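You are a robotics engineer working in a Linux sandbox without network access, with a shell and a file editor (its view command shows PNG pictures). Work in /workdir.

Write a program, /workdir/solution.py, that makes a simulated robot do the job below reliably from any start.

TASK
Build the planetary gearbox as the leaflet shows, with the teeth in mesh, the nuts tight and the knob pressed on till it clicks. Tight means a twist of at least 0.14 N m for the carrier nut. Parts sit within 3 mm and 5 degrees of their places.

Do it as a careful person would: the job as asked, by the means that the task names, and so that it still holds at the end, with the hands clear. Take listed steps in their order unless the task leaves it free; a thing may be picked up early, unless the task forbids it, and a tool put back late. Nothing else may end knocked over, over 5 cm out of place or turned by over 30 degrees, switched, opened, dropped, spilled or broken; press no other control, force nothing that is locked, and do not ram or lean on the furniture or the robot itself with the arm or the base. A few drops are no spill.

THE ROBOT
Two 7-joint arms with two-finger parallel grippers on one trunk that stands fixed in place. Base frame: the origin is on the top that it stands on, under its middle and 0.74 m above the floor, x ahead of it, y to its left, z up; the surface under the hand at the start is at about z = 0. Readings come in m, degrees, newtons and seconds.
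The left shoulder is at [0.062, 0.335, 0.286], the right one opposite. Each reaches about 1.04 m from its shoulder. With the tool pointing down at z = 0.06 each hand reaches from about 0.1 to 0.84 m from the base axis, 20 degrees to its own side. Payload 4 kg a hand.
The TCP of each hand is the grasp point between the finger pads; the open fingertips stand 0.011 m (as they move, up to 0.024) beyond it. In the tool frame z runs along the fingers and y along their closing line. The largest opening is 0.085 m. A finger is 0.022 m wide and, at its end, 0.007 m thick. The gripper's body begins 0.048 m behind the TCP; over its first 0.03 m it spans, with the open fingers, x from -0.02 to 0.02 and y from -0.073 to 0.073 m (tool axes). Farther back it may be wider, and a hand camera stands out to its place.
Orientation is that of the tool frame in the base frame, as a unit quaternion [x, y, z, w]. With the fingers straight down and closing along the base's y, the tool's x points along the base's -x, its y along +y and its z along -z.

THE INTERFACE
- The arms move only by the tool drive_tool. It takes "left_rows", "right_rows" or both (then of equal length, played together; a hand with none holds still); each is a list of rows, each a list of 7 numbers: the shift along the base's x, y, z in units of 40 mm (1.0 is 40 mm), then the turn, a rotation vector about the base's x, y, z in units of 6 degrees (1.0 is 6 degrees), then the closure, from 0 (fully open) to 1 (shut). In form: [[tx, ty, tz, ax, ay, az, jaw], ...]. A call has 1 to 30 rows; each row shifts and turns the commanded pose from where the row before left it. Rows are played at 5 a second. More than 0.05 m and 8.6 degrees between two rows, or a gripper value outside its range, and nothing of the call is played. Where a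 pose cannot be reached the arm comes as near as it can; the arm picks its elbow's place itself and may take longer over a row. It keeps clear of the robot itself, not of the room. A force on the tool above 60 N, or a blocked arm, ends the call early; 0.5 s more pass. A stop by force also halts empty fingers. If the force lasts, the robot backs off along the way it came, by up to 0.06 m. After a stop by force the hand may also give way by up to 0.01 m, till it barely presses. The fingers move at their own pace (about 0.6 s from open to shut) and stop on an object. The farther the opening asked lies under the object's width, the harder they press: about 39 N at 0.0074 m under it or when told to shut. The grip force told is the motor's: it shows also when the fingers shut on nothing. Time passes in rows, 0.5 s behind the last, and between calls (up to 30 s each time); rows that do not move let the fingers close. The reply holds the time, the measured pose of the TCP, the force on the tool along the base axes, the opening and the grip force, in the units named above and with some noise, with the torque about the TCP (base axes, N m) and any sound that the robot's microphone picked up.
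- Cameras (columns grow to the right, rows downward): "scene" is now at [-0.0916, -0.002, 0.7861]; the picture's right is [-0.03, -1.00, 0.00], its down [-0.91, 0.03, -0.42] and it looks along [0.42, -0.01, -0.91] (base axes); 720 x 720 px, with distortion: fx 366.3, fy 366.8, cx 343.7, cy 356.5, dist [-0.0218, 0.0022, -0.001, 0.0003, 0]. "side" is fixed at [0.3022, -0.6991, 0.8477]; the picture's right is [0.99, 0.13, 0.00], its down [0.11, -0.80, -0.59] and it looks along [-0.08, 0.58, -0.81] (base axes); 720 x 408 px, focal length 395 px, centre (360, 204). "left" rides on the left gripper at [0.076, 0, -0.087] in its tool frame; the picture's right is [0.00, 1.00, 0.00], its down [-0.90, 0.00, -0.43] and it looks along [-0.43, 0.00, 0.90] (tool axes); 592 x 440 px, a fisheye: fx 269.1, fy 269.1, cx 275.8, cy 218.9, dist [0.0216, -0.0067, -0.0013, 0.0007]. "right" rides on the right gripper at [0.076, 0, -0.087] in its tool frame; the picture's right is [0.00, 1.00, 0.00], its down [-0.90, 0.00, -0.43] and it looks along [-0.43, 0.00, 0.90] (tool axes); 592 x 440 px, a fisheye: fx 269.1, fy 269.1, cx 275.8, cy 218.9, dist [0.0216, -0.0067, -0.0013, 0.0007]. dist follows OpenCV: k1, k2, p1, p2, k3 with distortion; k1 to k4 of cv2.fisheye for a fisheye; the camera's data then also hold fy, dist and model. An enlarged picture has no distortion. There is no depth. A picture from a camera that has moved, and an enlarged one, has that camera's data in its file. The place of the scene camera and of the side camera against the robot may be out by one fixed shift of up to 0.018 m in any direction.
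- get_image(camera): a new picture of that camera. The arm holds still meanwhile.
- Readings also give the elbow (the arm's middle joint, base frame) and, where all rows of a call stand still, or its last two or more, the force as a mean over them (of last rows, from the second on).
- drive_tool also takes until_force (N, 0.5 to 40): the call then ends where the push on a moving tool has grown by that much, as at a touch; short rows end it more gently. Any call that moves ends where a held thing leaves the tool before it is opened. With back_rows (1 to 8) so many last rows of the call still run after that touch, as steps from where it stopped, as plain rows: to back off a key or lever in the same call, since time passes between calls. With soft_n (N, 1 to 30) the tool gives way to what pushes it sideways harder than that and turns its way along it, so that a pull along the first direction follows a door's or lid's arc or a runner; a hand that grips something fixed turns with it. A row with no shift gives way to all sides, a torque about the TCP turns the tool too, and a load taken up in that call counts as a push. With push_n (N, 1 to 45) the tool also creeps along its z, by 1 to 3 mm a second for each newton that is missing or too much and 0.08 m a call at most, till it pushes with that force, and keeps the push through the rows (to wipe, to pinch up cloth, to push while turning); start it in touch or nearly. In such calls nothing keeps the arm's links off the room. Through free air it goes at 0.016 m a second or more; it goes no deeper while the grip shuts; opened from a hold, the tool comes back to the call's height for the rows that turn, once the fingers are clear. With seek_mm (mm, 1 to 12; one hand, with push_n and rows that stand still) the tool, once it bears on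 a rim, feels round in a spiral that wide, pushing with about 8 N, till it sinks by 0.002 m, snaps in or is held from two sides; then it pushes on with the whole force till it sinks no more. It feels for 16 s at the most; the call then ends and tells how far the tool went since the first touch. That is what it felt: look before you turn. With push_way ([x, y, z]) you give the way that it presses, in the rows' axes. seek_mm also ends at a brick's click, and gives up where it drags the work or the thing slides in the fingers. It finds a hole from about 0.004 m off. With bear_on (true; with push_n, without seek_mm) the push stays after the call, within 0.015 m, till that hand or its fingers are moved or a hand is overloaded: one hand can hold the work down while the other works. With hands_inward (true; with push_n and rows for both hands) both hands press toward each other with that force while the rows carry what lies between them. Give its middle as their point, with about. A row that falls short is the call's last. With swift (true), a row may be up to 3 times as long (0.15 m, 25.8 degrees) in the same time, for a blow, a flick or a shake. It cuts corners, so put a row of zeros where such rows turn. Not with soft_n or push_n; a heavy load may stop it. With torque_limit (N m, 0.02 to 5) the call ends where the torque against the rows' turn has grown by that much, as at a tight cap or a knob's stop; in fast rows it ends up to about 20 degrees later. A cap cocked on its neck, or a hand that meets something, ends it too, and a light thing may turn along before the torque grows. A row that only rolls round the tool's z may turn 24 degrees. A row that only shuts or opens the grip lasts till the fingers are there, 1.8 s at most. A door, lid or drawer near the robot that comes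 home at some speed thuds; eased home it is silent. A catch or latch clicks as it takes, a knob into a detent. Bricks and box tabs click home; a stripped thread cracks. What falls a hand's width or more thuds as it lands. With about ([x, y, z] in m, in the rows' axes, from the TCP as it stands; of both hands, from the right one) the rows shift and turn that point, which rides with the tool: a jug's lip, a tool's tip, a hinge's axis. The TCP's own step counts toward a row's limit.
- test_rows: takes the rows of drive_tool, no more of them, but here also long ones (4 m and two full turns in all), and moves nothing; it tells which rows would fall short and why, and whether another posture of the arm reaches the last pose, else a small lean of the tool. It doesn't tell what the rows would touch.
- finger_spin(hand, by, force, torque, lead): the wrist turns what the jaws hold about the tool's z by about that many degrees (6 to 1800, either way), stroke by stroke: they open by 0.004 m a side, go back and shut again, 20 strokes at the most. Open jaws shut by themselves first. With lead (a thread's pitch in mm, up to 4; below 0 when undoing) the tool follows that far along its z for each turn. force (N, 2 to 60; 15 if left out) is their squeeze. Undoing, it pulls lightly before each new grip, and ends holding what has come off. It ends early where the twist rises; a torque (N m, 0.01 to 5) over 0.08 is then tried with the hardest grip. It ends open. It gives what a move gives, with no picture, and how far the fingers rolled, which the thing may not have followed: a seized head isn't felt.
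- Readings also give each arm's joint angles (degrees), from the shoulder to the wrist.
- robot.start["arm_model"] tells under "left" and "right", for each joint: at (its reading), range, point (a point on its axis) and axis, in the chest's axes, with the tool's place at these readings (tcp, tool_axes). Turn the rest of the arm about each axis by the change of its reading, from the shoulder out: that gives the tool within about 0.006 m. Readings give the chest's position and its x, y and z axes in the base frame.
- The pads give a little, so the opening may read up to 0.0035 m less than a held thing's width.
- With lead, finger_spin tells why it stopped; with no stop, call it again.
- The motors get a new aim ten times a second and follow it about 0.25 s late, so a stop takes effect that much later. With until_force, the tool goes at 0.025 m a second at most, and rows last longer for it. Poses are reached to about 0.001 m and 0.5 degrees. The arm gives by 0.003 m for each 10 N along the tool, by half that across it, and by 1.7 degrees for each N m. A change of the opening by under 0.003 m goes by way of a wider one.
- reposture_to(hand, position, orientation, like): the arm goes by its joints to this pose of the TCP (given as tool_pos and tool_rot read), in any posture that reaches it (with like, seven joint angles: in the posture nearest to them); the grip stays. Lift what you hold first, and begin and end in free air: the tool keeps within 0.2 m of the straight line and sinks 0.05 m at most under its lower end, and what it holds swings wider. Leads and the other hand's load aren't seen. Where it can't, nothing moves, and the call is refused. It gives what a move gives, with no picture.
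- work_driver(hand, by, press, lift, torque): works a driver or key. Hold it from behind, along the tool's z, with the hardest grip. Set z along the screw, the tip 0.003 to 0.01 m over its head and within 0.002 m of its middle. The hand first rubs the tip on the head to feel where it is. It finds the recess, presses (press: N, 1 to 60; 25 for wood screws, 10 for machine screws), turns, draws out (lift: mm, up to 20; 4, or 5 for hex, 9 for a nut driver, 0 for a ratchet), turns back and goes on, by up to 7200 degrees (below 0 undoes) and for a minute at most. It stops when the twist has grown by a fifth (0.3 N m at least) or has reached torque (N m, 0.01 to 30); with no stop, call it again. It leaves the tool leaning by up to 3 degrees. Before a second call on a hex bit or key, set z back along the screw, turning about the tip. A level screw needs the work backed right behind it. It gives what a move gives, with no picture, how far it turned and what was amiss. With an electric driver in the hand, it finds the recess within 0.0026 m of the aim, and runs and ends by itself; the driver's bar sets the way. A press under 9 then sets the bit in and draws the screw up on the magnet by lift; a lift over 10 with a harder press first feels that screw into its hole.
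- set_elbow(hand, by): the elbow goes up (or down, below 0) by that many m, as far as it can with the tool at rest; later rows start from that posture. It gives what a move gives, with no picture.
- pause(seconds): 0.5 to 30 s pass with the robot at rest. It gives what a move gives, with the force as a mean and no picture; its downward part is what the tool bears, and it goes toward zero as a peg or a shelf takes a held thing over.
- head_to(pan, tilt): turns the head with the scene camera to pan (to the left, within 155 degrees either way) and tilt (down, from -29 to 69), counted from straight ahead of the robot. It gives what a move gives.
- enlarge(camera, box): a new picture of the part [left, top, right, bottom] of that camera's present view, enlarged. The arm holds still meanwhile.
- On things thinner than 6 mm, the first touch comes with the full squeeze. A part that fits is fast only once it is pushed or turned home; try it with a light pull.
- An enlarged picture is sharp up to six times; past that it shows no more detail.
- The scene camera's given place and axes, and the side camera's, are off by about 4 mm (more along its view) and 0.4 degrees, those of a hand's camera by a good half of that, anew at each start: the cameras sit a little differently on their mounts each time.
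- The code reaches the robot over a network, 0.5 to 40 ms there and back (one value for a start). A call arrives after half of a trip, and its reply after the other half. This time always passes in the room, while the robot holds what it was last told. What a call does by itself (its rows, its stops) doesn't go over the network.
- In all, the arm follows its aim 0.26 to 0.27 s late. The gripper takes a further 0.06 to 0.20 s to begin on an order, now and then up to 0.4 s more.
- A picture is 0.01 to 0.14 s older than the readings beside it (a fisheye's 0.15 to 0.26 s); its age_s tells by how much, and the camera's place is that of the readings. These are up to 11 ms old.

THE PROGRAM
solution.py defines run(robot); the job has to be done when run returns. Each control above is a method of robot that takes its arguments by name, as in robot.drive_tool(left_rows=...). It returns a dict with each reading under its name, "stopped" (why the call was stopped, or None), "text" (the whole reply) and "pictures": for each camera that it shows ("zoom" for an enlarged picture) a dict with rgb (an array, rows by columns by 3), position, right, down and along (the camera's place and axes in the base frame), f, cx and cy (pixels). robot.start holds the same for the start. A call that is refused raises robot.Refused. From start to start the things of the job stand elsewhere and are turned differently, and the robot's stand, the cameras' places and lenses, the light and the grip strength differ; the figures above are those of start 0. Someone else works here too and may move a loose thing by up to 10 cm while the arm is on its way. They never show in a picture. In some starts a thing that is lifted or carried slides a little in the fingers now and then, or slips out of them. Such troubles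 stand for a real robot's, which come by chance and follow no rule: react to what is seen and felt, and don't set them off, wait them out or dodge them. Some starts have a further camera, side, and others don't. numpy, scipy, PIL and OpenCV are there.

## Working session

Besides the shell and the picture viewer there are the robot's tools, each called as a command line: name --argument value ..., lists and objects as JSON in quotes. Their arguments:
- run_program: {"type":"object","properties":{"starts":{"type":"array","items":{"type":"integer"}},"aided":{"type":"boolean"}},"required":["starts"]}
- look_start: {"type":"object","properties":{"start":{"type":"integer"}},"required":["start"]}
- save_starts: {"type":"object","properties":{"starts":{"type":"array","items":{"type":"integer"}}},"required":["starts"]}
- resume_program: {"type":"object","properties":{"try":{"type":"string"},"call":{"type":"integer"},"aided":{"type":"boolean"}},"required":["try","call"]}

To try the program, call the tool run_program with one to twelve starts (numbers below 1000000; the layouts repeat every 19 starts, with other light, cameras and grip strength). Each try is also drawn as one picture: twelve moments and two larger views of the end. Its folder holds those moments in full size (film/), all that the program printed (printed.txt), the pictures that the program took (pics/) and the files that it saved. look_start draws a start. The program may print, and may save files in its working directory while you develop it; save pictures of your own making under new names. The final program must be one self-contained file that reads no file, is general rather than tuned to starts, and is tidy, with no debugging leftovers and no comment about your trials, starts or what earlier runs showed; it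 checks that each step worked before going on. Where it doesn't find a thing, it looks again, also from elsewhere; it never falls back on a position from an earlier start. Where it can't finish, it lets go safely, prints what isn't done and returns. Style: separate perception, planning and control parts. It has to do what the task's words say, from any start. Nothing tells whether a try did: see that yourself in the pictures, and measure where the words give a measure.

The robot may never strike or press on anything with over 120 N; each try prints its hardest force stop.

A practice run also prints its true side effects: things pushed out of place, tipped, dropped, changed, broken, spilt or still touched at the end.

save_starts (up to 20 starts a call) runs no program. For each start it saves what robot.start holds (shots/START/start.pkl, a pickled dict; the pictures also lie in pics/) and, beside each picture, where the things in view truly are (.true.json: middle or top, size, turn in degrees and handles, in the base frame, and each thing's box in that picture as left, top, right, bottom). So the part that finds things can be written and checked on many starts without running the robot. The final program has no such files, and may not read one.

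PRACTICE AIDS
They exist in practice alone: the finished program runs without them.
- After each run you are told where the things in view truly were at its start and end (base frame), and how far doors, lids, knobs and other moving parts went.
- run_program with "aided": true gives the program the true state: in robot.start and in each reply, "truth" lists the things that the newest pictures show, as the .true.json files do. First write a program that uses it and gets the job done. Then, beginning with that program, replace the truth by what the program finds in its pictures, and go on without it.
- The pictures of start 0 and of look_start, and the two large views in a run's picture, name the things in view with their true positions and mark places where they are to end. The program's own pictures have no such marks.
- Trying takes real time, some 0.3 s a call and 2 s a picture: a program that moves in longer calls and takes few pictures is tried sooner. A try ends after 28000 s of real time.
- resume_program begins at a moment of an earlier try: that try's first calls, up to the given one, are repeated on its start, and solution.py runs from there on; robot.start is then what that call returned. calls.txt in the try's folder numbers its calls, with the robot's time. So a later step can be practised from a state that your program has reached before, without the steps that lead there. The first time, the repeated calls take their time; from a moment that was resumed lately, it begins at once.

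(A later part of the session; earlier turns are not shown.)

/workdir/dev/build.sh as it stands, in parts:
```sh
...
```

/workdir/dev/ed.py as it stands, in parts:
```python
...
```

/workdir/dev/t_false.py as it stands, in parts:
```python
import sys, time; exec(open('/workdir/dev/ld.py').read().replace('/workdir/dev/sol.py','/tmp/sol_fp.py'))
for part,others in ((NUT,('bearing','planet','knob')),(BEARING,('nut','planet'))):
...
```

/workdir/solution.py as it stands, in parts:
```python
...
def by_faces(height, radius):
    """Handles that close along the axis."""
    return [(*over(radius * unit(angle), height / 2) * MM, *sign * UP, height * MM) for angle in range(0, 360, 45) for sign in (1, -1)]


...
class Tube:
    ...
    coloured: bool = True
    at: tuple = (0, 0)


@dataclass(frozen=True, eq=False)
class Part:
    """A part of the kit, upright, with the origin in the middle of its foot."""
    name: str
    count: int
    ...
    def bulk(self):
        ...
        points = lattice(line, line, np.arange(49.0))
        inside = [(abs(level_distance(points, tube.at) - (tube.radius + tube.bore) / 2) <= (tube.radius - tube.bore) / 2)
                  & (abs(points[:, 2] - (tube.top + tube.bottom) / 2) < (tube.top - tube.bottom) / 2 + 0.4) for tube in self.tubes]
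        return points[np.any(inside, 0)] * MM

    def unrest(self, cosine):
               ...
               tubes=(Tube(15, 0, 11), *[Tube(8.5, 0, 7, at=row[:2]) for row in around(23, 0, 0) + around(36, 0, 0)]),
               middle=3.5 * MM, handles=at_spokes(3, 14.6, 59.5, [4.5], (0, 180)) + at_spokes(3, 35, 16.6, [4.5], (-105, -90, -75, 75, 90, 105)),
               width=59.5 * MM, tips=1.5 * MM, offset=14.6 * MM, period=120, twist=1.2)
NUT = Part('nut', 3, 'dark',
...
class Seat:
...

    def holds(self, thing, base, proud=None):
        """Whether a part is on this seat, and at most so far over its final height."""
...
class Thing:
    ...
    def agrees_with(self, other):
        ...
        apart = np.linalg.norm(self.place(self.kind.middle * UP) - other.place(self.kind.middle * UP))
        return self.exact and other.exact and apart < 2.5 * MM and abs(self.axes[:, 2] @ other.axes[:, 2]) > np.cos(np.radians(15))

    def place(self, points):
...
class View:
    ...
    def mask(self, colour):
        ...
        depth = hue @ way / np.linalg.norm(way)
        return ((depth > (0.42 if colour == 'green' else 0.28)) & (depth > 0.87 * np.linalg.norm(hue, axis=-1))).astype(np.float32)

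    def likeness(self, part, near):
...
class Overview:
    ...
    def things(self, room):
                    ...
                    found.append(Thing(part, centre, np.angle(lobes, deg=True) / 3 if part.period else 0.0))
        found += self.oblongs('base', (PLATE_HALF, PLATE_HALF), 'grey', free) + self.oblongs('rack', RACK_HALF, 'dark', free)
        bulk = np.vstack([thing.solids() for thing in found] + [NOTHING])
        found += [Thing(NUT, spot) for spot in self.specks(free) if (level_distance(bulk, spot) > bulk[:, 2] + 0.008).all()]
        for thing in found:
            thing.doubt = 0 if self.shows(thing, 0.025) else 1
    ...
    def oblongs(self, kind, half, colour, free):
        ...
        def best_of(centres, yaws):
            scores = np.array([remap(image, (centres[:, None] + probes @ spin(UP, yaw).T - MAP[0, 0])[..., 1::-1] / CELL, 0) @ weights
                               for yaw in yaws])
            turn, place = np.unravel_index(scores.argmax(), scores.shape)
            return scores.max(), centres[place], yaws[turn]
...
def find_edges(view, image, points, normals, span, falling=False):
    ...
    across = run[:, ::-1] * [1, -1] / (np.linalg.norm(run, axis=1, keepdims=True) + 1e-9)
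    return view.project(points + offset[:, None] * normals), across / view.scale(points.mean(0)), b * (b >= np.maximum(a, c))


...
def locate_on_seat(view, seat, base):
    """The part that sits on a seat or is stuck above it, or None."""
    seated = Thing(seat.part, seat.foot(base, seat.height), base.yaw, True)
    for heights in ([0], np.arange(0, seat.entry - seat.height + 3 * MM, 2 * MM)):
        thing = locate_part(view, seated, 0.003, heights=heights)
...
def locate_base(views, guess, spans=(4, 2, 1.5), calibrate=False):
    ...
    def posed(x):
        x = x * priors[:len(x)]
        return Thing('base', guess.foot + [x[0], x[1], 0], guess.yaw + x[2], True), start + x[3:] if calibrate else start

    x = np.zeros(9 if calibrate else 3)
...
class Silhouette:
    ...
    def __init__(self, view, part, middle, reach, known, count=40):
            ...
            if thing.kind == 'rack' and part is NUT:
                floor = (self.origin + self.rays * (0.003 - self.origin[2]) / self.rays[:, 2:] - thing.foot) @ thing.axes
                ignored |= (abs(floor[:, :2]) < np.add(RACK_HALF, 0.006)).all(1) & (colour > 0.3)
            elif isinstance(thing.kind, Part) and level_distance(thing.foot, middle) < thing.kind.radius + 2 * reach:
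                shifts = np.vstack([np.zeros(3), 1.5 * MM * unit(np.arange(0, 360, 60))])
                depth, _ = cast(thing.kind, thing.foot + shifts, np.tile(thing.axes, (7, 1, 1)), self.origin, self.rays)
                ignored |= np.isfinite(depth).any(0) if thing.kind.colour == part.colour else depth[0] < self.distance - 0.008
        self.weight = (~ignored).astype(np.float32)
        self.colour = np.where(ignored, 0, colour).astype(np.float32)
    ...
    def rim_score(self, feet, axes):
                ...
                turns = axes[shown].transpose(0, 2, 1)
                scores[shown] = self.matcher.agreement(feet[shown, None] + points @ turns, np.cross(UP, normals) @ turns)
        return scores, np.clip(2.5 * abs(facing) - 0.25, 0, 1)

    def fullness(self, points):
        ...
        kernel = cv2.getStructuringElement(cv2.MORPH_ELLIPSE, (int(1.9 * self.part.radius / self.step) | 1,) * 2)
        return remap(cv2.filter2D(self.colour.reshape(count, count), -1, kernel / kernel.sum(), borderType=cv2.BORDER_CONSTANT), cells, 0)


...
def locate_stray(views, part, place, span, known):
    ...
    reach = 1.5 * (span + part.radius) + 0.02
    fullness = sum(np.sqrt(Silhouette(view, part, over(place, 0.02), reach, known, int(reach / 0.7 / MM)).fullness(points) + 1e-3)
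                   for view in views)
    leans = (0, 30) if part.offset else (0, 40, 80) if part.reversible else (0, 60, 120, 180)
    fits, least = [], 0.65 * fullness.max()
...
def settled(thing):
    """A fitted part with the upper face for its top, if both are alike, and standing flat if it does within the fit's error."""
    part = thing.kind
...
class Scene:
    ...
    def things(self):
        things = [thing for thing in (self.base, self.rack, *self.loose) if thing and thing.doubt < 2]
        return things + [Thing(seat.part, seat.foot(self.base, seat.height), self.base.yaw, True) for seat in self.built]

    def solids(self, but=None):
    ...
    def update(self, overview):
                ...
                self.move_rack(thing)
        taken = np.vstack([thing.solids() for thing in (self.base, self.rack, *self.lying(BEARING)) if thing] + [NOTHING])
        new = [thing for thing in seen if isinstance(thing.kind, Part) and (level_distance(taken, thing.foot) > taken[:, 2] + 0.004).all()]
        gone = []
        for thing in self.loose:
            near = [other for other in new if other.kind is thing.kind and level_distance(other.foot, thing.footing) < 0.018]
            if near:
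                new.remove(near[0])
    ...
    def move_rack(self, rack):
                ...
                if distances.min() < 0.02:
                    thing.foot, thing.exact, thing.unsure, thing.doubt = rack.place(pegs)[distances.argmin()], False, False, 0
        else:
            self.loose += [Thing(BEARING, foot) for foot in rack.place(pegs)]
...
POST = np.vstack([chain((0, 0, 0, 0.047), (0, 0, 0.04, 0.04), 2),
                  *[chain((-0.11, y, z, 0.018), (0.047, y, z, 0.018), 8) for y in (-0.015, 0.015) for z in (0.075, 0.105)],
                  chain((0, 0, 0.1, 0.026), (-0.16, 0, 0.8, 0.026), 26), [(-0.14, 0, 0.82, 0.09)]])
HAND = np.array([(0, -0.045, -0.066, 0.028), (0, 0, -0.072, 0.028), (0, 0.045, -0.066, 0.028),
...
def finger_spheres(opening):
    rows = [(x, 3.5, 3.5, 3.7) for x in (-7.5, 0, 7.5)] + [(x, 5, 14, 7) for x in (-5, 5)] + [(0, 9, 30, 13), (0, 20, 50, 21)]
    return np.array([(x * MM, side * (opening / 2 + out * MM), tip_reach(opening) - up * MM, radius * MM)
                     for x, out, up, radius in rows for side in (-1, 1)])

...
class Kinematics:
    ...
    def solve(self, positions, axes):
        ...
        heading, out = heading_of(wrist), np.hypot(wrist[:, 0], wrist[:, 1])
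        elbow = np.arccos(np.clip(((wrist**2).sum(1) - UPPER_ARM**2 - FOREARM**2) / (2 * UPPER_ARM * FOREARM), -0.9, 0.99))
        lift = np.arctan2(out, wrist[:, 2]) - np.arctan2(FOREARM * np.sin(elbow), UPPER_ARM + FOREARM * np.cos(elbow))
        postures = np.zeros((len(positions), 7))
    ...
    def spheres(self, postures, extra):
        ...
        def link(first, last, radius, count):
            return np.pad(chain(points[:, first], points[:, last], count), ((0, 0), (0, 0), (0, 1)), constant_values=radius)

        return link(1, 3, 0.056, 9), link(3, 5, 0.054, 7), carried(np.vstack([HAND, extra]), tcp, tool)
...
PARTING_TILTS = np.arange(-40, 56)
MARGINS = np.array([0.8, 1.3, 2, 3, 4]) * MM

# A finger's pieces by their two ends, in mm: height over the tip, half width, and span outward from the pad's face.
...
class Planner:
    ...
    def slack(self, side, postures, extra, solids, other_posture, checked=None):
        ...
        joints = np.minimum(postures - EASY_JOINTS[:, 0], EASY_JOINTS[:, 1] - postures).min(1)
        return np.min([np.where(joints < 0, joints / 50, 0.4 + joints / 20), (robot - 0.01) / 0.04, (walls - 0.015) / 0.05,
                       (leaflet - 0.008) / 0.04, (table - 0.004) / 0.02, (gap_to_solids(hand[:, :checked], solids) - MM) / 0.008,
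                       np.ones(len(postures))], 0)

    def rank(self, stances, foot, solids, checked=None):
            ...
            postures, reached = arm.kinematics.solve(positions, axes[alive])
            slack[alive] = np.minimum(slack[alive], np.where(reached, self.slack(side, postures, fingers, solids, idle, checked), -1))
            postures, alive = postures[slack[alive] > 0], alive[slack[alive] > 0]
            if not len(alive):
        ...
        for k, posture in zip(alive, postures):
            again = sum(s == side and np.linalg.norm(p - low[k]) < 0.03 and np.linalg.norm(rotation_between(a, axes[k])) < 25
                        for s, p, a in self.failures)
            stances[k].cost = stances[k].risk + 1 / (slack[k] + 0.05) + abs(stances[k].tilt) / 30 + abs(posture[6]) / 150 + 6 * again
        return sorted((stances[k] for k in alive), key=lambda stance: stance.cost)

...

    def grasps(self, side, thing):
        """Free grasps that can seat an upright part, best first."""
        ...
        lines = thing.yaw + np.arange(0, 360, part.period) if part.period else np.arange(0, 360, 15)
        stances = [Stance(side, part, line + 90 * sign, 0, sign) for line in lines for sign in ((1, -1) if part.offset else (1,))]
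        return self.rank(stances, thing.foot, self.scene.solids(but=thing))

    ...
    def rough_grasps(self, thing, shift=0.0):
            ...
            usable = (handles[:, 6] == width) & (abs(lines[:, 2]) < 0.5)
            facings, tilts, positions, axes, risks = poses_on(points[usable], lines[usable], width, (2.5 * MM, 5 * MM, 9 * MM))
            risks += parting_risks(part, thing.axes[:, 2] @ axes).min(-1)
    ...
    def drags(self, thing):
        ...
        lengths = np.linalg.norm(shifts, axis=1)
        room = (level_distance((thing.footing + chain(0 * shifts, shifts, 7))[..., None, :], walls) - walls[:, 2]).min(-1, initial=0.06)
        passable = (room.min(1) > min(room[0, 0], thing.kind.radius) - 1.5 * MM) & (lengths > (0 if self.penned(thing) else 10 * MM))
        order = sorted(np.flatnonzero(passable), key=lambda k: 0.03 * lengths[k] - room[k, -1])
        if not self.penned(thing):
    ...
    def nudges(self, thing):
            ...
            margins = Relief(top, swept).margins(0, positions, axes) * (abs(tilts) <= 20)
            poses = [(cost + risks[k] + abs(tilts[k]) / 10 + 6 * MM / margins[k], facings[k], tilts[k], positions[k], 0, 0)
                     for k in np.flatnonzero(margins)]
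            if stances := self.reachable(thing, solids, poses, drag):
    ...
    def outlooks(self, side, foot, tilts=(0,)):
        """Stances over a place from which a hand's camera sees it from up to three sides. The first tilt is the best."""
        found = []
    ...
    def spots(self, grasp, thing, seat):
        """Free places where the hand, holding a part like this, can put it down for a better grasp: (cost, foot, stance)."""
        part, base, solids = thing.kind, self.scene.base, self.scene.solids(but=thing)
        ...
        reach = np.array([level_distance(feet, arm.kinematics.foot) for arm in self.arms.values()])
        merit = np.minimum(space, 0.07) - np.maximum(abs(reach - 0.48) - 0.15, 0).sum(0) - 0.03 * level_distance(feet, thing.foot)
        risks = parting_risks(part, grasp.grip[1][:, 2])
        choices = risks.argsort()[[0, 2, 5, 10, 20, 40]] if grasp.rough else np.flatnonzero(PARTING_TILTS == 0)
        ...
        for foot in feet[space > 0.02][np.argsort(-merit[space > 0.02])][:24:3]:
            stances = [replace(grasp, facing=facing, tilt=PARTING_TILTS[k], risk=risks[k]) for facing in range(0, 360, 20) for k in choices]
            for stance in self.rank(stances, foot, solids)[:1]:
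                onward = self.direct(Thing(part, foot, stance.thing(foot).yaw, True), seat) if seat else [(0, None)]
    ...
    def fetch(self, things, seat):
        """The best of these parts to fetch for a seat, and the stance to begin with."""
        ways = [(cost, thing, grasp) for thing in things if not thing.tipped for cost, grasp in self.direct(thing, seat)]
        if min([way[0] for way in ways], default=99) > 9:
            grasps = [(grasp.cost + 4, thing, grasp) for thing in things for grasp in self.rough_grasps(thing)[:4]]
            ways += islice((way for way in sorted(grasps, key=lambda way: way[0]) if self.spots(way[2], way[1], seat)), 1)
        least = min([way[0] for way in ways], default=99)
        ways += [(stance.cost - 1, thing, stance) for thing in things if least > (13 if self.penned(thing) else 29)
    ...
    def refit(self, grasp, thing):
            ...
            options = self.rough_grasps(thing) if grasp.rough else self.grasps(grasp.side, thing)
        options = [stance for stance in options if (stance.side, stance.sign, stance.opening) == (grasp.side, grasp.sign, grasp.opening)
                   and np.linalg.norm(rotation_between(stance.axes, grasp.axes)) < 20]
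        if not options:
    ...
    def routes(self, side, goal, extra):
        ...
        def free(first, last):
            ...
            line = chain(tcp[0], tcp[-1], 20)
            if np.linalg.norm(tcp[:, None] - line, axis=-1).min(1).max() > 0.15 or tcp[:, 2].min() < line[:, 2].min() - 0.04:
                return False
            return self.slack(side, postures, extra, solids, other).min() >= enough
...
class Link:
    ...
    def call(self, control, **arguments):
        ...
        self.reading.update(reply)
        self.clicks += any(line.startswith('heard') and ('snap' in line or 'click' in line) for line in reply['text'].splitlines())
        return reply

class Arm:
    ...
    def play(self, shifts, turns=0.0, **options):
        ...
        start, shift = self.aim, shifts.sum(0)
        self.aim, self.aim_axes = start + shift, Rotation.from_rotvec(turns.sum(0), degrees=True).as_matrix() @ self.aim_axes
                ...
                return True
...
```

```bash
cd /workdir; cat > /tmp/e11.py <<'E'
exec(open('/workdir/dev/ed.py').read())
sub(K, """height * MM) for angle in range(0, 360, 45) for sign in (1, -1)]""", """height * MM)
            for angle in range(0, 360, 45) for sign in (1, -1)]""")
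sub(K, """        inside = [(abs(level_distance(points, tube.at) - (tube.radius + tube.bore) / 2) <= (tube.radius - tube.bore) / 2)
                  & (abs(points[:, 2] - (tube.top + tube.bottom) / 2) < (tube.top - tube.bottom) / 2 + 0.4) for tube in self.tubes]
        return points[np.any(inside, 0)] * MM
""", """        return points[np.any([tube.contains(points) for tube in self.tubes], 0)] * MM
""")
sub(K, """    at: tuple = (0, 0)

""", """    at: tuple = (0, 0)

    def contains(self, points):
        out, up = level_distance(points, self.at), points[:, 2]
        return (self.bore <= out) & (out <= self.radius) & (self.bottom - 0.4 < up) & (up < self.top + 0.4)

""")
sub(K, """               middle=3.5 * MM, handles=at_spokes(3, 14.6, 59.5, [4.5], (0, 180)) + at_spokes(3, 35, 16.6, [4.5], (-105, -90, -75, 75, 90, 105)),
""", """               middle=3.5 * MM, handles=(at_spokes(3, 14.6, 59.5, [4.5], (0, 180))
                                         + at_spokes(3, 35, 16.6, [4.5], (-105, -90, -75, 75, 90, 105))),
""")
sub(K, """        return self.exact and other.exact and apart < 2.5 * MM and abs(self.axes[:, 2] @ other.axes[:, 2]) > np.cos(np.radians(15))
""", """        parallel = abs(self.axes[:, 2] @ other.axes[:, 2]) > np.cos(np.radians(15))
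        return self.exact and other.exact and apart < 2.5 * MM and parallel
""")
sub(V, """        return ((depth > (0.42 if colour == 'green' else 0.28)) & (depth > 0.87 * np.linalg.norm(hue, axis=-1))).astype(np.float32)
""", """        least = np.maximum(0.42 if colour == 'green' else 0.28, 0.87 * np.linalg.norm(hue, axis=-1))
        return (depth > least).astype(np.float32)
""")
sub(V, """        found += self.oblongs('base', (PLATE_HALF, PLATE_HALF), 'grey', free) + self.oblongs('rack', RACK_HALF, 'dark', free)
""", """        found += self.oblongs('base', (PLATE_HALF, PLATE_HALF), 'grey', free)
        found += self.oblongs('rack', RACK_HALF, 'dark', free)
""")
sub(V, """for spot in self.specks(free) if (level_distance""", """for spot in self.specks(free)
                  if (level_distance""")
sub(V, """            scores = np.array([remap(image, (centres[:, None] + probes @ spin(UP, yaw).T - MAP[0, 0])[..., 1::-1] / CELL, 0) @ weights
                               for yaw in yaws])
""", """            places = (centres[:, None] + probes @ spin(UP, yaw).T - MAP[0, 0] for yaw in yaws)
            scores = np.array([remap(image, place[..., 1::-1] / CELL, 0) @ weights for place in places])
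""")
sub(V, """    return view.project(points + offset[:, None] * normals), across / view.scale(points.mean(0)), b * (b >= np.maximum(a, c))
""", """    pixels = view.project(points + offset[:, None] * normals)
    return pixels, across / view.scale(points.mean(0)), b * (b >= np.maximum(a, c))
""")
sub(V, """        return Thing('base', guess.foot + [x[0], x[1], 0], guess.yaw + x[2], True), start + x[3:] if calibrate else start
""", """        error = start + x[3:] if calibrate else start
        return Thing('base', guess.foot + [x[0], x[1], 0], guess.yaw + x[2], True), error
""")
sub(V, """                floor = (self.origin + self.rays * (0.003 - self.origin[2]) / self.rays[:, 2:] - thing.foot) @ thing.axes
                ignored |= (abs(floor[:, :2]) < np.add(RACK_HALF, 0.006)).all(1) & (colour > 0.3)
""", """                floor = self.origin + self.rays * (0.003 - self.origin[2]) / self.rays[:, 2:]
                on_rack = (abs((floor - thing.foot) @ thing.axes[:, :2]) < np.add(RACK_HALF, 0.006)).all(1)
                ignored |= on_rack & (colour > 0.3)
""")
sub(V, """                ignored |= np.isfinite(depth).any(0) if thing.kind.colour == part.colour else depth[0] < self.distance - 0.008
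""", """                alike = thing.kind.colour == part.colour
                ignored |= np.isfinite(depth).any(0) if alike else depth[0] < self.distance - 0.008
""")
sub(V, """                scores[shown] = self.matcher.agreement(feet[shown, None] + points @ turns, np.cross(UP, normals) @ turns)
""", """                tangents = np.cross(UP, normals) @ turns
                scores[shown] = self.matcher.agreement(feet[shown, None] + points @ turns, tangents)
""")
sub(V, """        return remap(cv2.filter2D(self.colour.reshape(count, count), -1, kernel / kernel.sum(), borderType=cv2.BORDER_CONSTANT), cells, 0)
""", """        means = cv2.filter2D(self.colour.reshape(count, count), -1, kernel / kernel.sum(), borderType=cv2.BORDER_CONSTANT)
        return remap(means, cells, 0)
""".replace("""        means = cv2.filter2D(self.colour.reshape(count, count), -1, kernel / kernel.sum(), borderType=cv2.BORDER_CONSTANT)
        return remap(means, cells, 0)""", """        image = self.colour.reshape(count, count)
        return remap(cv2.filter2D(image, -1, kernel / kernel.sum(), borderType=cv2.BORDER_CONSTANT), cells, 0)"""))
sub(V, """    fullness = sum(np.sqrt(Silhouette(view, part, over(place, 0.02), reach, known, int(reach / 0.7 / MM)).fullness(points) + 1e-3)
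                   for view in views)
""", """    silhouettes = [Silhouette(view, part, over(place, 0.02), reach, known, int(reach / 0.7 / MM)) for view in views]
    fullness = sum(np.sqrt(silhouette.fullness(points) + 1e-3) for silhouette in silhouettes)
""")
sub(V, """A fitted part with the upper face for its top, if both are alike, and standing flat if it does within the fit's error.""",
    """A fitted part, standing flat if it does within the fit's error. Of two like faces the upper is its top.""")
sub(V, """        return things + [Thing(seat.part, seat.foot(self.base, seat.height), self.base.yaw, True) for seat in self.built]
""", """        return things + [seat.thing(self.base) for seat in self.built]
""")
sub(K, """    def holds(self, thing, base, proud=None):""", """    def thing(self, base, height=None):
        \"\"\"The part as it stands here in the end, or at another height.\"\"\"
        return Thing(self.part, self.foot(base, height or self.height), base.yaw, True)

    def holds(self, thing, base, proud=None):""")
sub(V, """    seated = Thing(seat.part, seat.foot(base, seat.height), base.yaw, True)
""", """    seated = seat.thing(base)
""")
sub(J, """            bulk = [Thing(seat.part, seat.foot(self.scene.base, height), self.scene.base.yaw, True).solids()
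                    for height in (seat.height, seat.entry)]
""", """            bulk = [seat.thing(self.scene.base, height).solids() for height in (seat.height, seat.entry)]
""")
sub(V, """        taken = np.vstack([thing.solids() for thing in (self.base, self.rack, *self.lying(BEARING)) if thing] + [NOTHING])
        new = [thing for thing in seen if isinstance(thing.kind, Part) and (level_distance(taken, thing.foot) > taken[:, 2] + 0.004).all()]
""", """        fixtures = [thing for thing in (self.base, self.rack, *self.lying(BEARING)) if thing]
        taken = np.vstack([thing.solids() for thing in fixtures] + [NOTHING])
        new = [thing for thing in seen
               if isinstance(thing.kind, Part) and (level_distance(taken, thing.foot) > taken[:, 2] + 0.004).all()]
""")
sub(V, """            near = [other for other in new if other.kind is thing.kind and""", """            near = [other for other in new
                    if other.kind is thing.kind and""")
sub(V, """                    thing.foot, thing.exact, thing.unsure, thing.doubt = rack.place(pegs)[distances.argmin()], False, False, 0
""", """                    thing.foot = rack.place(pegs)[distances.argmin()]
                    thing.exact, thing.unsure, thing.doubt = False, False, 0
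""")
sub(P, """(0.047, y, z, 0.018), 8) for y in""", """(0.047, y, z, 0.018), 8)
                    for y in""")
sub(P, """ + [(x, 5, 14, 7) for x in (-5, 5)] + [(0, 9, 30, 13), (0, 20, 50, 21)]
""", """ + [(x, 5, 14, 7) for x in (-5, 5)]
    rows += [(0, 9, 30, 13), (0, 20, 50, 21)]
""")
sub(P, """        elbow = np.arccos(np.clip(((wrist**2).sum(1) - UPPER_ARM**2 - FOREARM**2) / (2 * UPPER_ARM * FOREARM), -0.9, 0.99))
""", """        cosine = ((wrist**2).sum(1) - UPPER_ARM**2 - FOREARM**2) / (2 * UPPER_ARM * FOREARM)
        elbow = np.arccos(np.clip(cosine, -0.9, 0.99))
""")
sub(P, """            return np.pad(chain(points[:, first], points[:, last], count), ((0, 0), (0, 0), (0, 1)), constant_values=radius)
""", """            centres = chain(points[:, first], points[:, last], count)
            return np.pad(centres, ((0, 0), (0, 0), (0, 1)), constant_values=radius)
""")
sub(P, """        return np.min([np.where(joints < 0, joints / 50, 0.4 + joints / 20), (robot - 0.01) / 0.04, (walls - 0.015) / 0.05,
                       (leaflet - 0.008) / 0.04, (table - 0.004) / 0.02, (gap_to_solids(hand[:, :checked], solids) - MM) / 0.008,
                       np.ones(len(postures))], 0)
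""", """        things = gap_to_solids(hand[:, :checked], solids)
        return np.min([np.where(joints < 0, joints / 50, 0.4 + joints / 20), (robot - 0.01) / 0.04,
                       (walls - 0.015) / 0.05, (leaflet - 0.008) / 0.04, (table - 0.004) / 0.02, (things - MM) / 0.008,
                       np.ones(len(postures))], 0)
""")
sub(P, """            slack[alive] = np.minimum(slack[alive], np.where(reached, self.slack(side, postures, fingers, solids, idle, checked), -1))
""", """            here = np.where(reached, self.slack(side, postures, fingers, solids, idle, checked), -1)
            slack[alive] = np.minimum(slack[alive], here)
""")
sub(P, """            again = sum(s == side and np.linalg.norm(p - low[k]) < 0.03 and np.linalg.norm(rotation_between(a, axes[k])) < 25
                        for s, p, a in self.failures)
            stances[k].cost = stances[k].risk + 1 / (slack[k] + 0.05) + abs(stances[k].tilt) / 30 + abs(posture[6]) / 150 + 6 * again
""", """            strain = 1 / (slack[k] + 0.05) + abs(stances[k].tilt) / 30 + abs(posture[6]) / 150
            stances[k].cost = stances[k].risk + strain + 6 * self.failures_near(side, low[k], axes[k])
""")
sub(P, """    def grasps(self, side, thing):""", """    def failures_near(self, side, position, axes):
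        return sum(s == side and np.linalg.norm(p - position) < 0.03 and np.linalg.norm(rotation_between(a, axes)) < 25
                   for s, p, a in self.failures)

    def grasps(self, side, thing):""")
sub(P, """        stances = [Stance(side, part, line + 90 * sign, 0, sign) for line in lines for sign in ((1, -1) if part.offset else (1,))]
""", """        signs = (1, -1) if part.offset else (1,)
        stances = [Stance(side, part, line + 90 * sign, 0, sign) for line in lines for sign in signs]
""")
sub(P, """width, (2.5 * MM, 5 * MM, 9 * MM))""", """width, DEPTHS)""")
sub(P, """MARGINS = np.array([0.8, 1.3, 2, 3, 4]) * MM
""", """DEPTHS = np.array([2.5, 5, 9]) * MM   # of the fingertips beyond a handle
MARGINS = np.array([0.8, 1.3, 2, 3, 4]) * MM
""")
sub(P, """        room = (level_distance((thing.footing + chain(0 * shifts, shifts, 7))[..., None, :], walls) - walls[:, 2]).min(-1, initial=0.06)
        passable = (room.min(1) > min(room[0, 0], thing.kind.radius) - 1.5 * MM) & (lengths > (0 if self.penned(thing) else 10 * MM))
""", """        paths = thing.footing + chain(0 * shifts, shifts, 7)
        room = (level_distance(paths[..., None, :], walls) - walls[:, 2]).min(-1, initial=0.06)
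        passable = room.min(1) > min(room[0, 0], thing.kind.radius) - 1.5 * MM
        passable &= lengths > (0 if self.penned(thing) else 10 * MM)
""")
sub(P, """6 * MM / margins[k], facings[k], tilts[k], positions[k], 0, 0)
                     for k in""", """6 * MM / margins[k],
                      facings[k], tilts[k], positions[k], 0, 0) for k in""")
sub(P, """Stances over a place from which a hand's camera sees it from up to three sides. The first tilt is the best.""",
    """Stances from which a hand's camera sees a place from up to three sides. The first tilt is the best.""")
sub(P, """Free places where the hand, holding a part like this, can put it down for a better grasp: (cost, foot, stance).""",
    """Free places to put a held part down for a better grasp, as (cost, foot, stance), best first.""")
sub(P, """        merit = np.minimum(space, 0.07) - np.maximum(abs(reach - 0.48) - 0.15, 0).sum(0) - 0.03 * level_distance(feet, thing.foot)
""", """        stretch = np.maximum(abs(reach - 0.48) - 0.15, 0).sum(0)
        merit = np.minimum(space, 0.07) - stretch - 0.03 * level_distance(feet, thing.foot)
""")
sub(P, """risk=risks[k]) for facing in""", """risk=risks[k])
                       for facing in""")
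sub(P, """for thing in things if not thing.tipped for cost,""", """for thing in things if not thing.tipped
                for cost,""")
sub(P, """            ways += islice((way for way in sorted(grasps, key=lambda way: way[0]) if self.spots(way[2], way[1], seat)), 1)
""", """            grasps.sort(key=lambda way: way[0])
            ways += islice((way for way in grasps if self.spots(way[2], way[1], seat)), 1)
""")
sub(P, """for stance in options if (stance.side,""", """for stance in options
                   if (stance.side,""")
sub(P, """            if np.linalg.norm(tcp[:, None] - line, axis=-1).min(1).max() > 0.15 or tcp[:, 2].min() < line[:, 2].min() - 0.04:
""", """            swing = np.linalg.norm(tcp[:, None] - line, axis=-1).min(1).max()
            if swing > 0.15 or tcp[:, 2].min() < line[:, 2].min() - 0.04:
""")
sub(C, """ or 'click' in line) for line in""", """ or 'click' in line)
                           for line in""")
sub(C, """        self.aim, self.aim_axes = start + shift, Rotation""", """        self.aim = start + shift
        self.aim_axes = Rotation""")
sub(C, """        now = View({**lens, 'position': arm.position + arm.axes @ CAMERA_MOUNT, 'right': right, 'down': down, 'along': along}, camera)
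""", """        position = arm.position + arm.axes @ CAMERA_MOUNT
        now = View({**lens, 'position': position, 'right': right, 'down': down, 'along': along}, camera)
""")
sub(J, """for place in places] + self.lookouts(45, -45, 100, -100)
""", """for place in places]
        looks += self.lookouts(45, -45, 100, -100)
""")
sub(J, """        thing, score = locate_stray(views, part, place, span, [thing for thing in self.scene.things() if not thing.unsure])
""", """        known = [thing for thing in self.scene.things() if not thing.unsure]
        thing, score = locate_stray(views, part, place, span, known)
""")
sub(J, """        expected = Thing(part, arm.position + arm.axes @ stance.hold, heading_of(arm.axes[:, 0]) - 90 * stance.sign, True)
""", """        yaw = heading_of(arm.axes[:, 0]) - 90 * stance.sign
        expected = Thing(part, arm.position + arm.axes @ stance.hold, yaw, True)
""")
sub(J, """slack=(1.5 * MM, 0.7, 0.3), turn=""", """slack=(1.5 * MM, 0.7, 0.3),
                           turn=""")
sub(J, """The height of a round part's foot on its seat, by a touch to both sides of the pin. It is pressed if it stands proud.""",
    """The height of a round part's foot on its seat, by a touch astride the pin. If proud, it is pressed.""")
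E
python /tmp/e11.py && dev/build.sh && awk 'length>120' solution.py; python -c "import ast;ast.parse(open('/workdir/solution.py').read())"; cat dev/t_plan.py
```

```text
from t_survey import *
class FA:
    def __init__(s, side, K, q): s.side, s.kinematics, s.posture, s.parked = side, K, np.array(q), False
def world(n):
    r=pickle.load(open(f'/workdir/shots/{n}/start.pkl','rb')); K,S=spheres(r['arm_model'],r); T=truth_of(n)
    sc=Scene(); sc.room=read_room([Overview(View(r['pictures'][c],Camera()),S) for c in ('scene','left','right')],np.array([k.foot for k in K.values()]))
    for t in T:
        k=NAMES[t['name']]; f=np.array([*t['centre'][:2],t['foot_top_z'][0]])
        if k=='base': sc.base=Thing(k,f,t['yaw']+90,True)
        else: sc.loose.append(Thing(k,f,t['yaw']+90))
    b=sc.lying(BEARING); sc.rack=Thing('rack',np.mean([x.foot for x in b],0)*[1,1,0],b[0].yaw-90)
    arms={s:FA(s,K[s],r[s+'_joint angles']) for s in K}
    return sc,arms,Planner(arms,sc)
def dry(n, verbose=True):
    sc,arms,pl=world(n); tot=[0]; out=[]
    def travel(arm,goal,extra):
        r=next(pl.routes(arm.side,goal,extra),None)
        if r is None: out.append('NOROUTE'); arm.posture=goal; return
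        if len(r)>1: out.append(f'v{len(r)-1}')
        for q in r: tot[0]+=.7+abs(q-arm.posture).max()/20; arm.posture=q
        arm.parked=False
    def park(arm):
        if not arm.parked: travel(arm,pl.parking(arm.side),finger_spheres(.085)); arm.parked=True
    def hover(st,foot,load):
        arm=arms[st.side]; park(pl.other(st.side)); q,ok=arm.kinematics.solve(st.position(over(foot,HOVER))[None],st.axes[None]); assert ok[0]
        e=finger_spheres(st.width); travel(arm,q[0],np.vstack([e,st.load()]) if load else e)
    for a in arms.values(): park(a)
    t=time.time()
    for seat in LEAFLET:
        for k in range(3):
            try: thing,g=pl.fetch(sc.lying(seat.part),seat); awk=g.rough
            except Setback as e: out.append(f'FAIL {seat.name} {[np.round(t.foot[:2],2) for t in sc.lying(seat.part)]}'); g=None; break
            out.append(f"| {seat.part.name[:3]} {g.side[0]}{g.cost:.0f}"+(f" t{g.tilt} @{thing.foot[0]:.2f},{thing.foot[1]:.2f}" if awk else '')); hover(g,thing.foot,False); sc.loose.remove(thing)
            if not awk: break
            c,foot,st=pl.spots(g,thing,seat)[0]; hover(st,foot,True); sc.loose.append(st.thing(foot)); out.append(f'->{foot[0]:.2f},{foot[1]:.2f}')
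        if g is None: continue
        st=pl.insertions(g.side,seat,(g.sign,))[0]
        if st.cost>3: out.append(f'i{st.cost:.0f}')
        hover(st,seat.foot(sc.base,0),True); sc.built.append(seat)
    print(n,' '.join(out),f'travel {tot[0]:.0f}s cpu {time.time()-t:.0f}s',flush=True)
if __name__=='__main__':
    for n in map(int,sys.argv[1:]): dry(n)
```

```bash
cd /workdir; cat > /tmp/reg.py <<'E'
import pickle, glob, sys, numpy as np, cv2, types
def mod(p):
    m = types.ModuleType('m' + str(abs(hash(p)))); sys.modules[m.__name__] = m; exec(open(p).read(), m.__dict__); return m
A, B = mod('/tmp/sol_before.py'), mod('/workdir/dev/sol.py')
def view(m, v):
    pic, err, tab = v; pic = dict(pic); pic['rgb'] = cv2.imdecode(pic['rgb'], 1); c = m.Camera(); c.error = err.copy(); c.table = tab; return m.View(pic, c)
def th(m, t): return t and m.Thing({p.name: p for p in m.PARTS}.get(t[0], t[0]), t[1].copy(), t[2], True, t[3])
for a, b in zip(A.PARTS, B.PARTS): print(a.name, len(a.bulk), len(b.bulk), end='; ')
fs = sorted(glob.glob('/workdir/runs/032_*/stray_*.pkl')); seen = {}
for f in fs: seen.setdefault(f.split('_')[-1], []).append(f)
for k, l in seen.items():
  for f in l[:2]:
    d = pickle.load(open(f, 'rb')); out = []
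    for m in (A, B):
        x, s = m.locate_stray([view(m, v) for v in d['views']], {p.name: p for p in m.PARTS}[d['part']], d['place'], d['span'], [th(m, t) for t in d['known']]); out.append((x and np.round(x.foot, 4).tolist(), round(float(s), 3)))
    print(k, out[0] == out[1], out[0])
for f in sorted(glob.glob('/workdir/runs/033_*/ov_0006.pkl')):
    v, shift, sp = pickle.load(open(f, 'rb')); out = []
    for m in (A, B):
        room = m.Room(**pickle.load(open(f.replace('ov_0006', 'room'), 'rb'))); sc = m.Scene(); sc.room = room; sc.update(m.Overview(view(m, v), sp)); out.append([np.round(t.foot, 4).tolist() for t in sc.things()])
    print(out[0] == out[1], len(out[0]))
for f in sorted(glob.glob('/workdir/runs/033_*/arg_*base.pkl'))[:3]:
    vs, g, a, k, x = pickle.load(open(f, 'rb')); out = []
    for m in (A, B):
        views = [view(m, v) for v in vs]
        for v in views: v.camera = views[0].camera
        out.append(np.round(m.locate_base(views, th(m, g), *a, **k).foot, 5).tolist())
    print(out[0] == out[1])
E
(timeout 500 python /tmp/reg.py > /tmp/reg.txt 2>&1 &) ; cd dev; timeout 500 python t_plan.py 0 4 5 6 9 13; sleep 20; cat /tmp/reg.txt
```

```text
0 | rin r1 v1 | bea l1 v1 | bea l1 | bea l1 | bea l1 | sun l1 | pla r1 v1 | pla r1 | pla r6 t-20.0 @0.10,0.02 ->0.34,0.17 | pla r1 | car r1 v1 | nut r1 | nut r1 | nut r1 | bea l1 v1 | kno r2 travel 158s cpu 18s
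4 | rin r1 | bea l1 v1 | bea l1 | bea l1 | bea l4 t10.0 @0.28,-0.36 ->0.43,-0.13 | bea l1 | sun l1 | pla l1 | pla l1 | pla r5 t-10.0 @0.18,0.31 v1 ->0.31,0.11 | pla r1 | car r1 | nut r2 | nut r4 t-10.0 @0.27,-0.48 ->0.31,0.08 | nut r1 | nut l9 t-30.0 @0.13,-0.32 v1 ->0.40,0.05 | nut l1 | bea l4 t10.0 @0.28,-0.40 ->0.40,0.05 FAIL bearing in the carrier [] | kno r1 travel 164s cpu 60s
5 | rin r1 v1 | bea r1 | bea r1 | bea r1 | bea r1 | sun r1 | pla l1 v1 | pla l1 | pla l6 t-30.0 @0.08,0.44 v1 ->0.37,-0.19 | pla l1 | car l1 | nut l1 | nut l1 | nut l1 | bea l1 | kno l1 travel 132s cpu 14s
6 | rin r1 v1 | bea r1 | bea r2 | bea r3 | bea l3 | sun l1 | pla l1 | pla l1 | pla l1 | car l1 | nut l2 | nut r1 v1 | nut l7 t-20.0 @-0.10,0.07 v2 v2 ->0.25,-0.04 | nut l1 | bea l6 | kno l1 v1 v1 travel 161s cpu 16s
9 | rin r1 v1 | bea l1 v1 | bea l1 | bea l1 | bea l2 | sun l1 | pla l2 | pla r6 v1 | pla l6 t-30.0 @0.16,0.37 v1 v1 ->0.31,-0.10 | pla l1 | car r2 v1 | nut r1 | nut l1 v1 | nut l1 | bea l3 | kno l1 travel 174s cpu 25s
13 | rin r1 v1 | bea r1 | bea r2 | bea l1 v1 v1 | bea l1 | sun l4 t-10.0 @0.28,0.43 v1 ->0.37,-0.22 | sun l1 | pla l1 | pla r6 t-20.0 @0.17,0.38 v1 ->0.37,0.14 | pla r1 | pla r6 t-30.0 @0.12,0.25 ->0.37,0.14 | pla r1 | car r2 | nut r1 | nut r1 | nut l3 v1 | bea l1 | kno l1 travel 183s cpu 37s
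```

```bash
sleep 30; cat /tmp/reg.txt; pgrep -af reg.py
```

```text
ring gear 78016 78016; bearing 3016 3016; sun gear 21565 21565; planet gear 20291 20291; carrier 18628 18628; nut 3675 3675; knob 16394 16394; nut.pkl True ([0.3691, -0.0664, 0.0133], 1.204)
nut.pkl True ([0.0789, -0.1793, 0.0101], 1.065)
planet.pkl True ([0.3876, 0.1104, 0.0857], 0.461)
planet.pkl True ([0.418, 0.1941, 0.0], 1.224)
carrier.pkl True ([0.1501, 0.0271, 0.0], 1.145)
sun.pkl True ([0.1859, 0.0237, 0.0365], 1.182)
sun.pkl True ([0.1863, 0.0238, 0.0367], 1.205)
knob.pkl True ([0.4168, -0.0562, 0.0], 1.217)
knob.pkl True ([0.2937, 0.1484, 0.0246], 1.145)
bearing.pkl True ([0.2394, -0.2036, 0.0048], 1.061)
bearing.pkl True ([0.2389, -0.2042, 0.005], 0.945)
True 17
True 16
True 10
True 16
True 16
True
True
True
```

```bash
cd /workdir; cp -r src src_034; dev/build.sh; cmp dev/sol.py solution.py && tail -5 solution.py; grep -n 'open(\|pickle\|truth' solution.py
```

```text
        raise Setback(f'the {seat.part.name} is not on its seat')


def run(robot):
    Job(robot).run()
```

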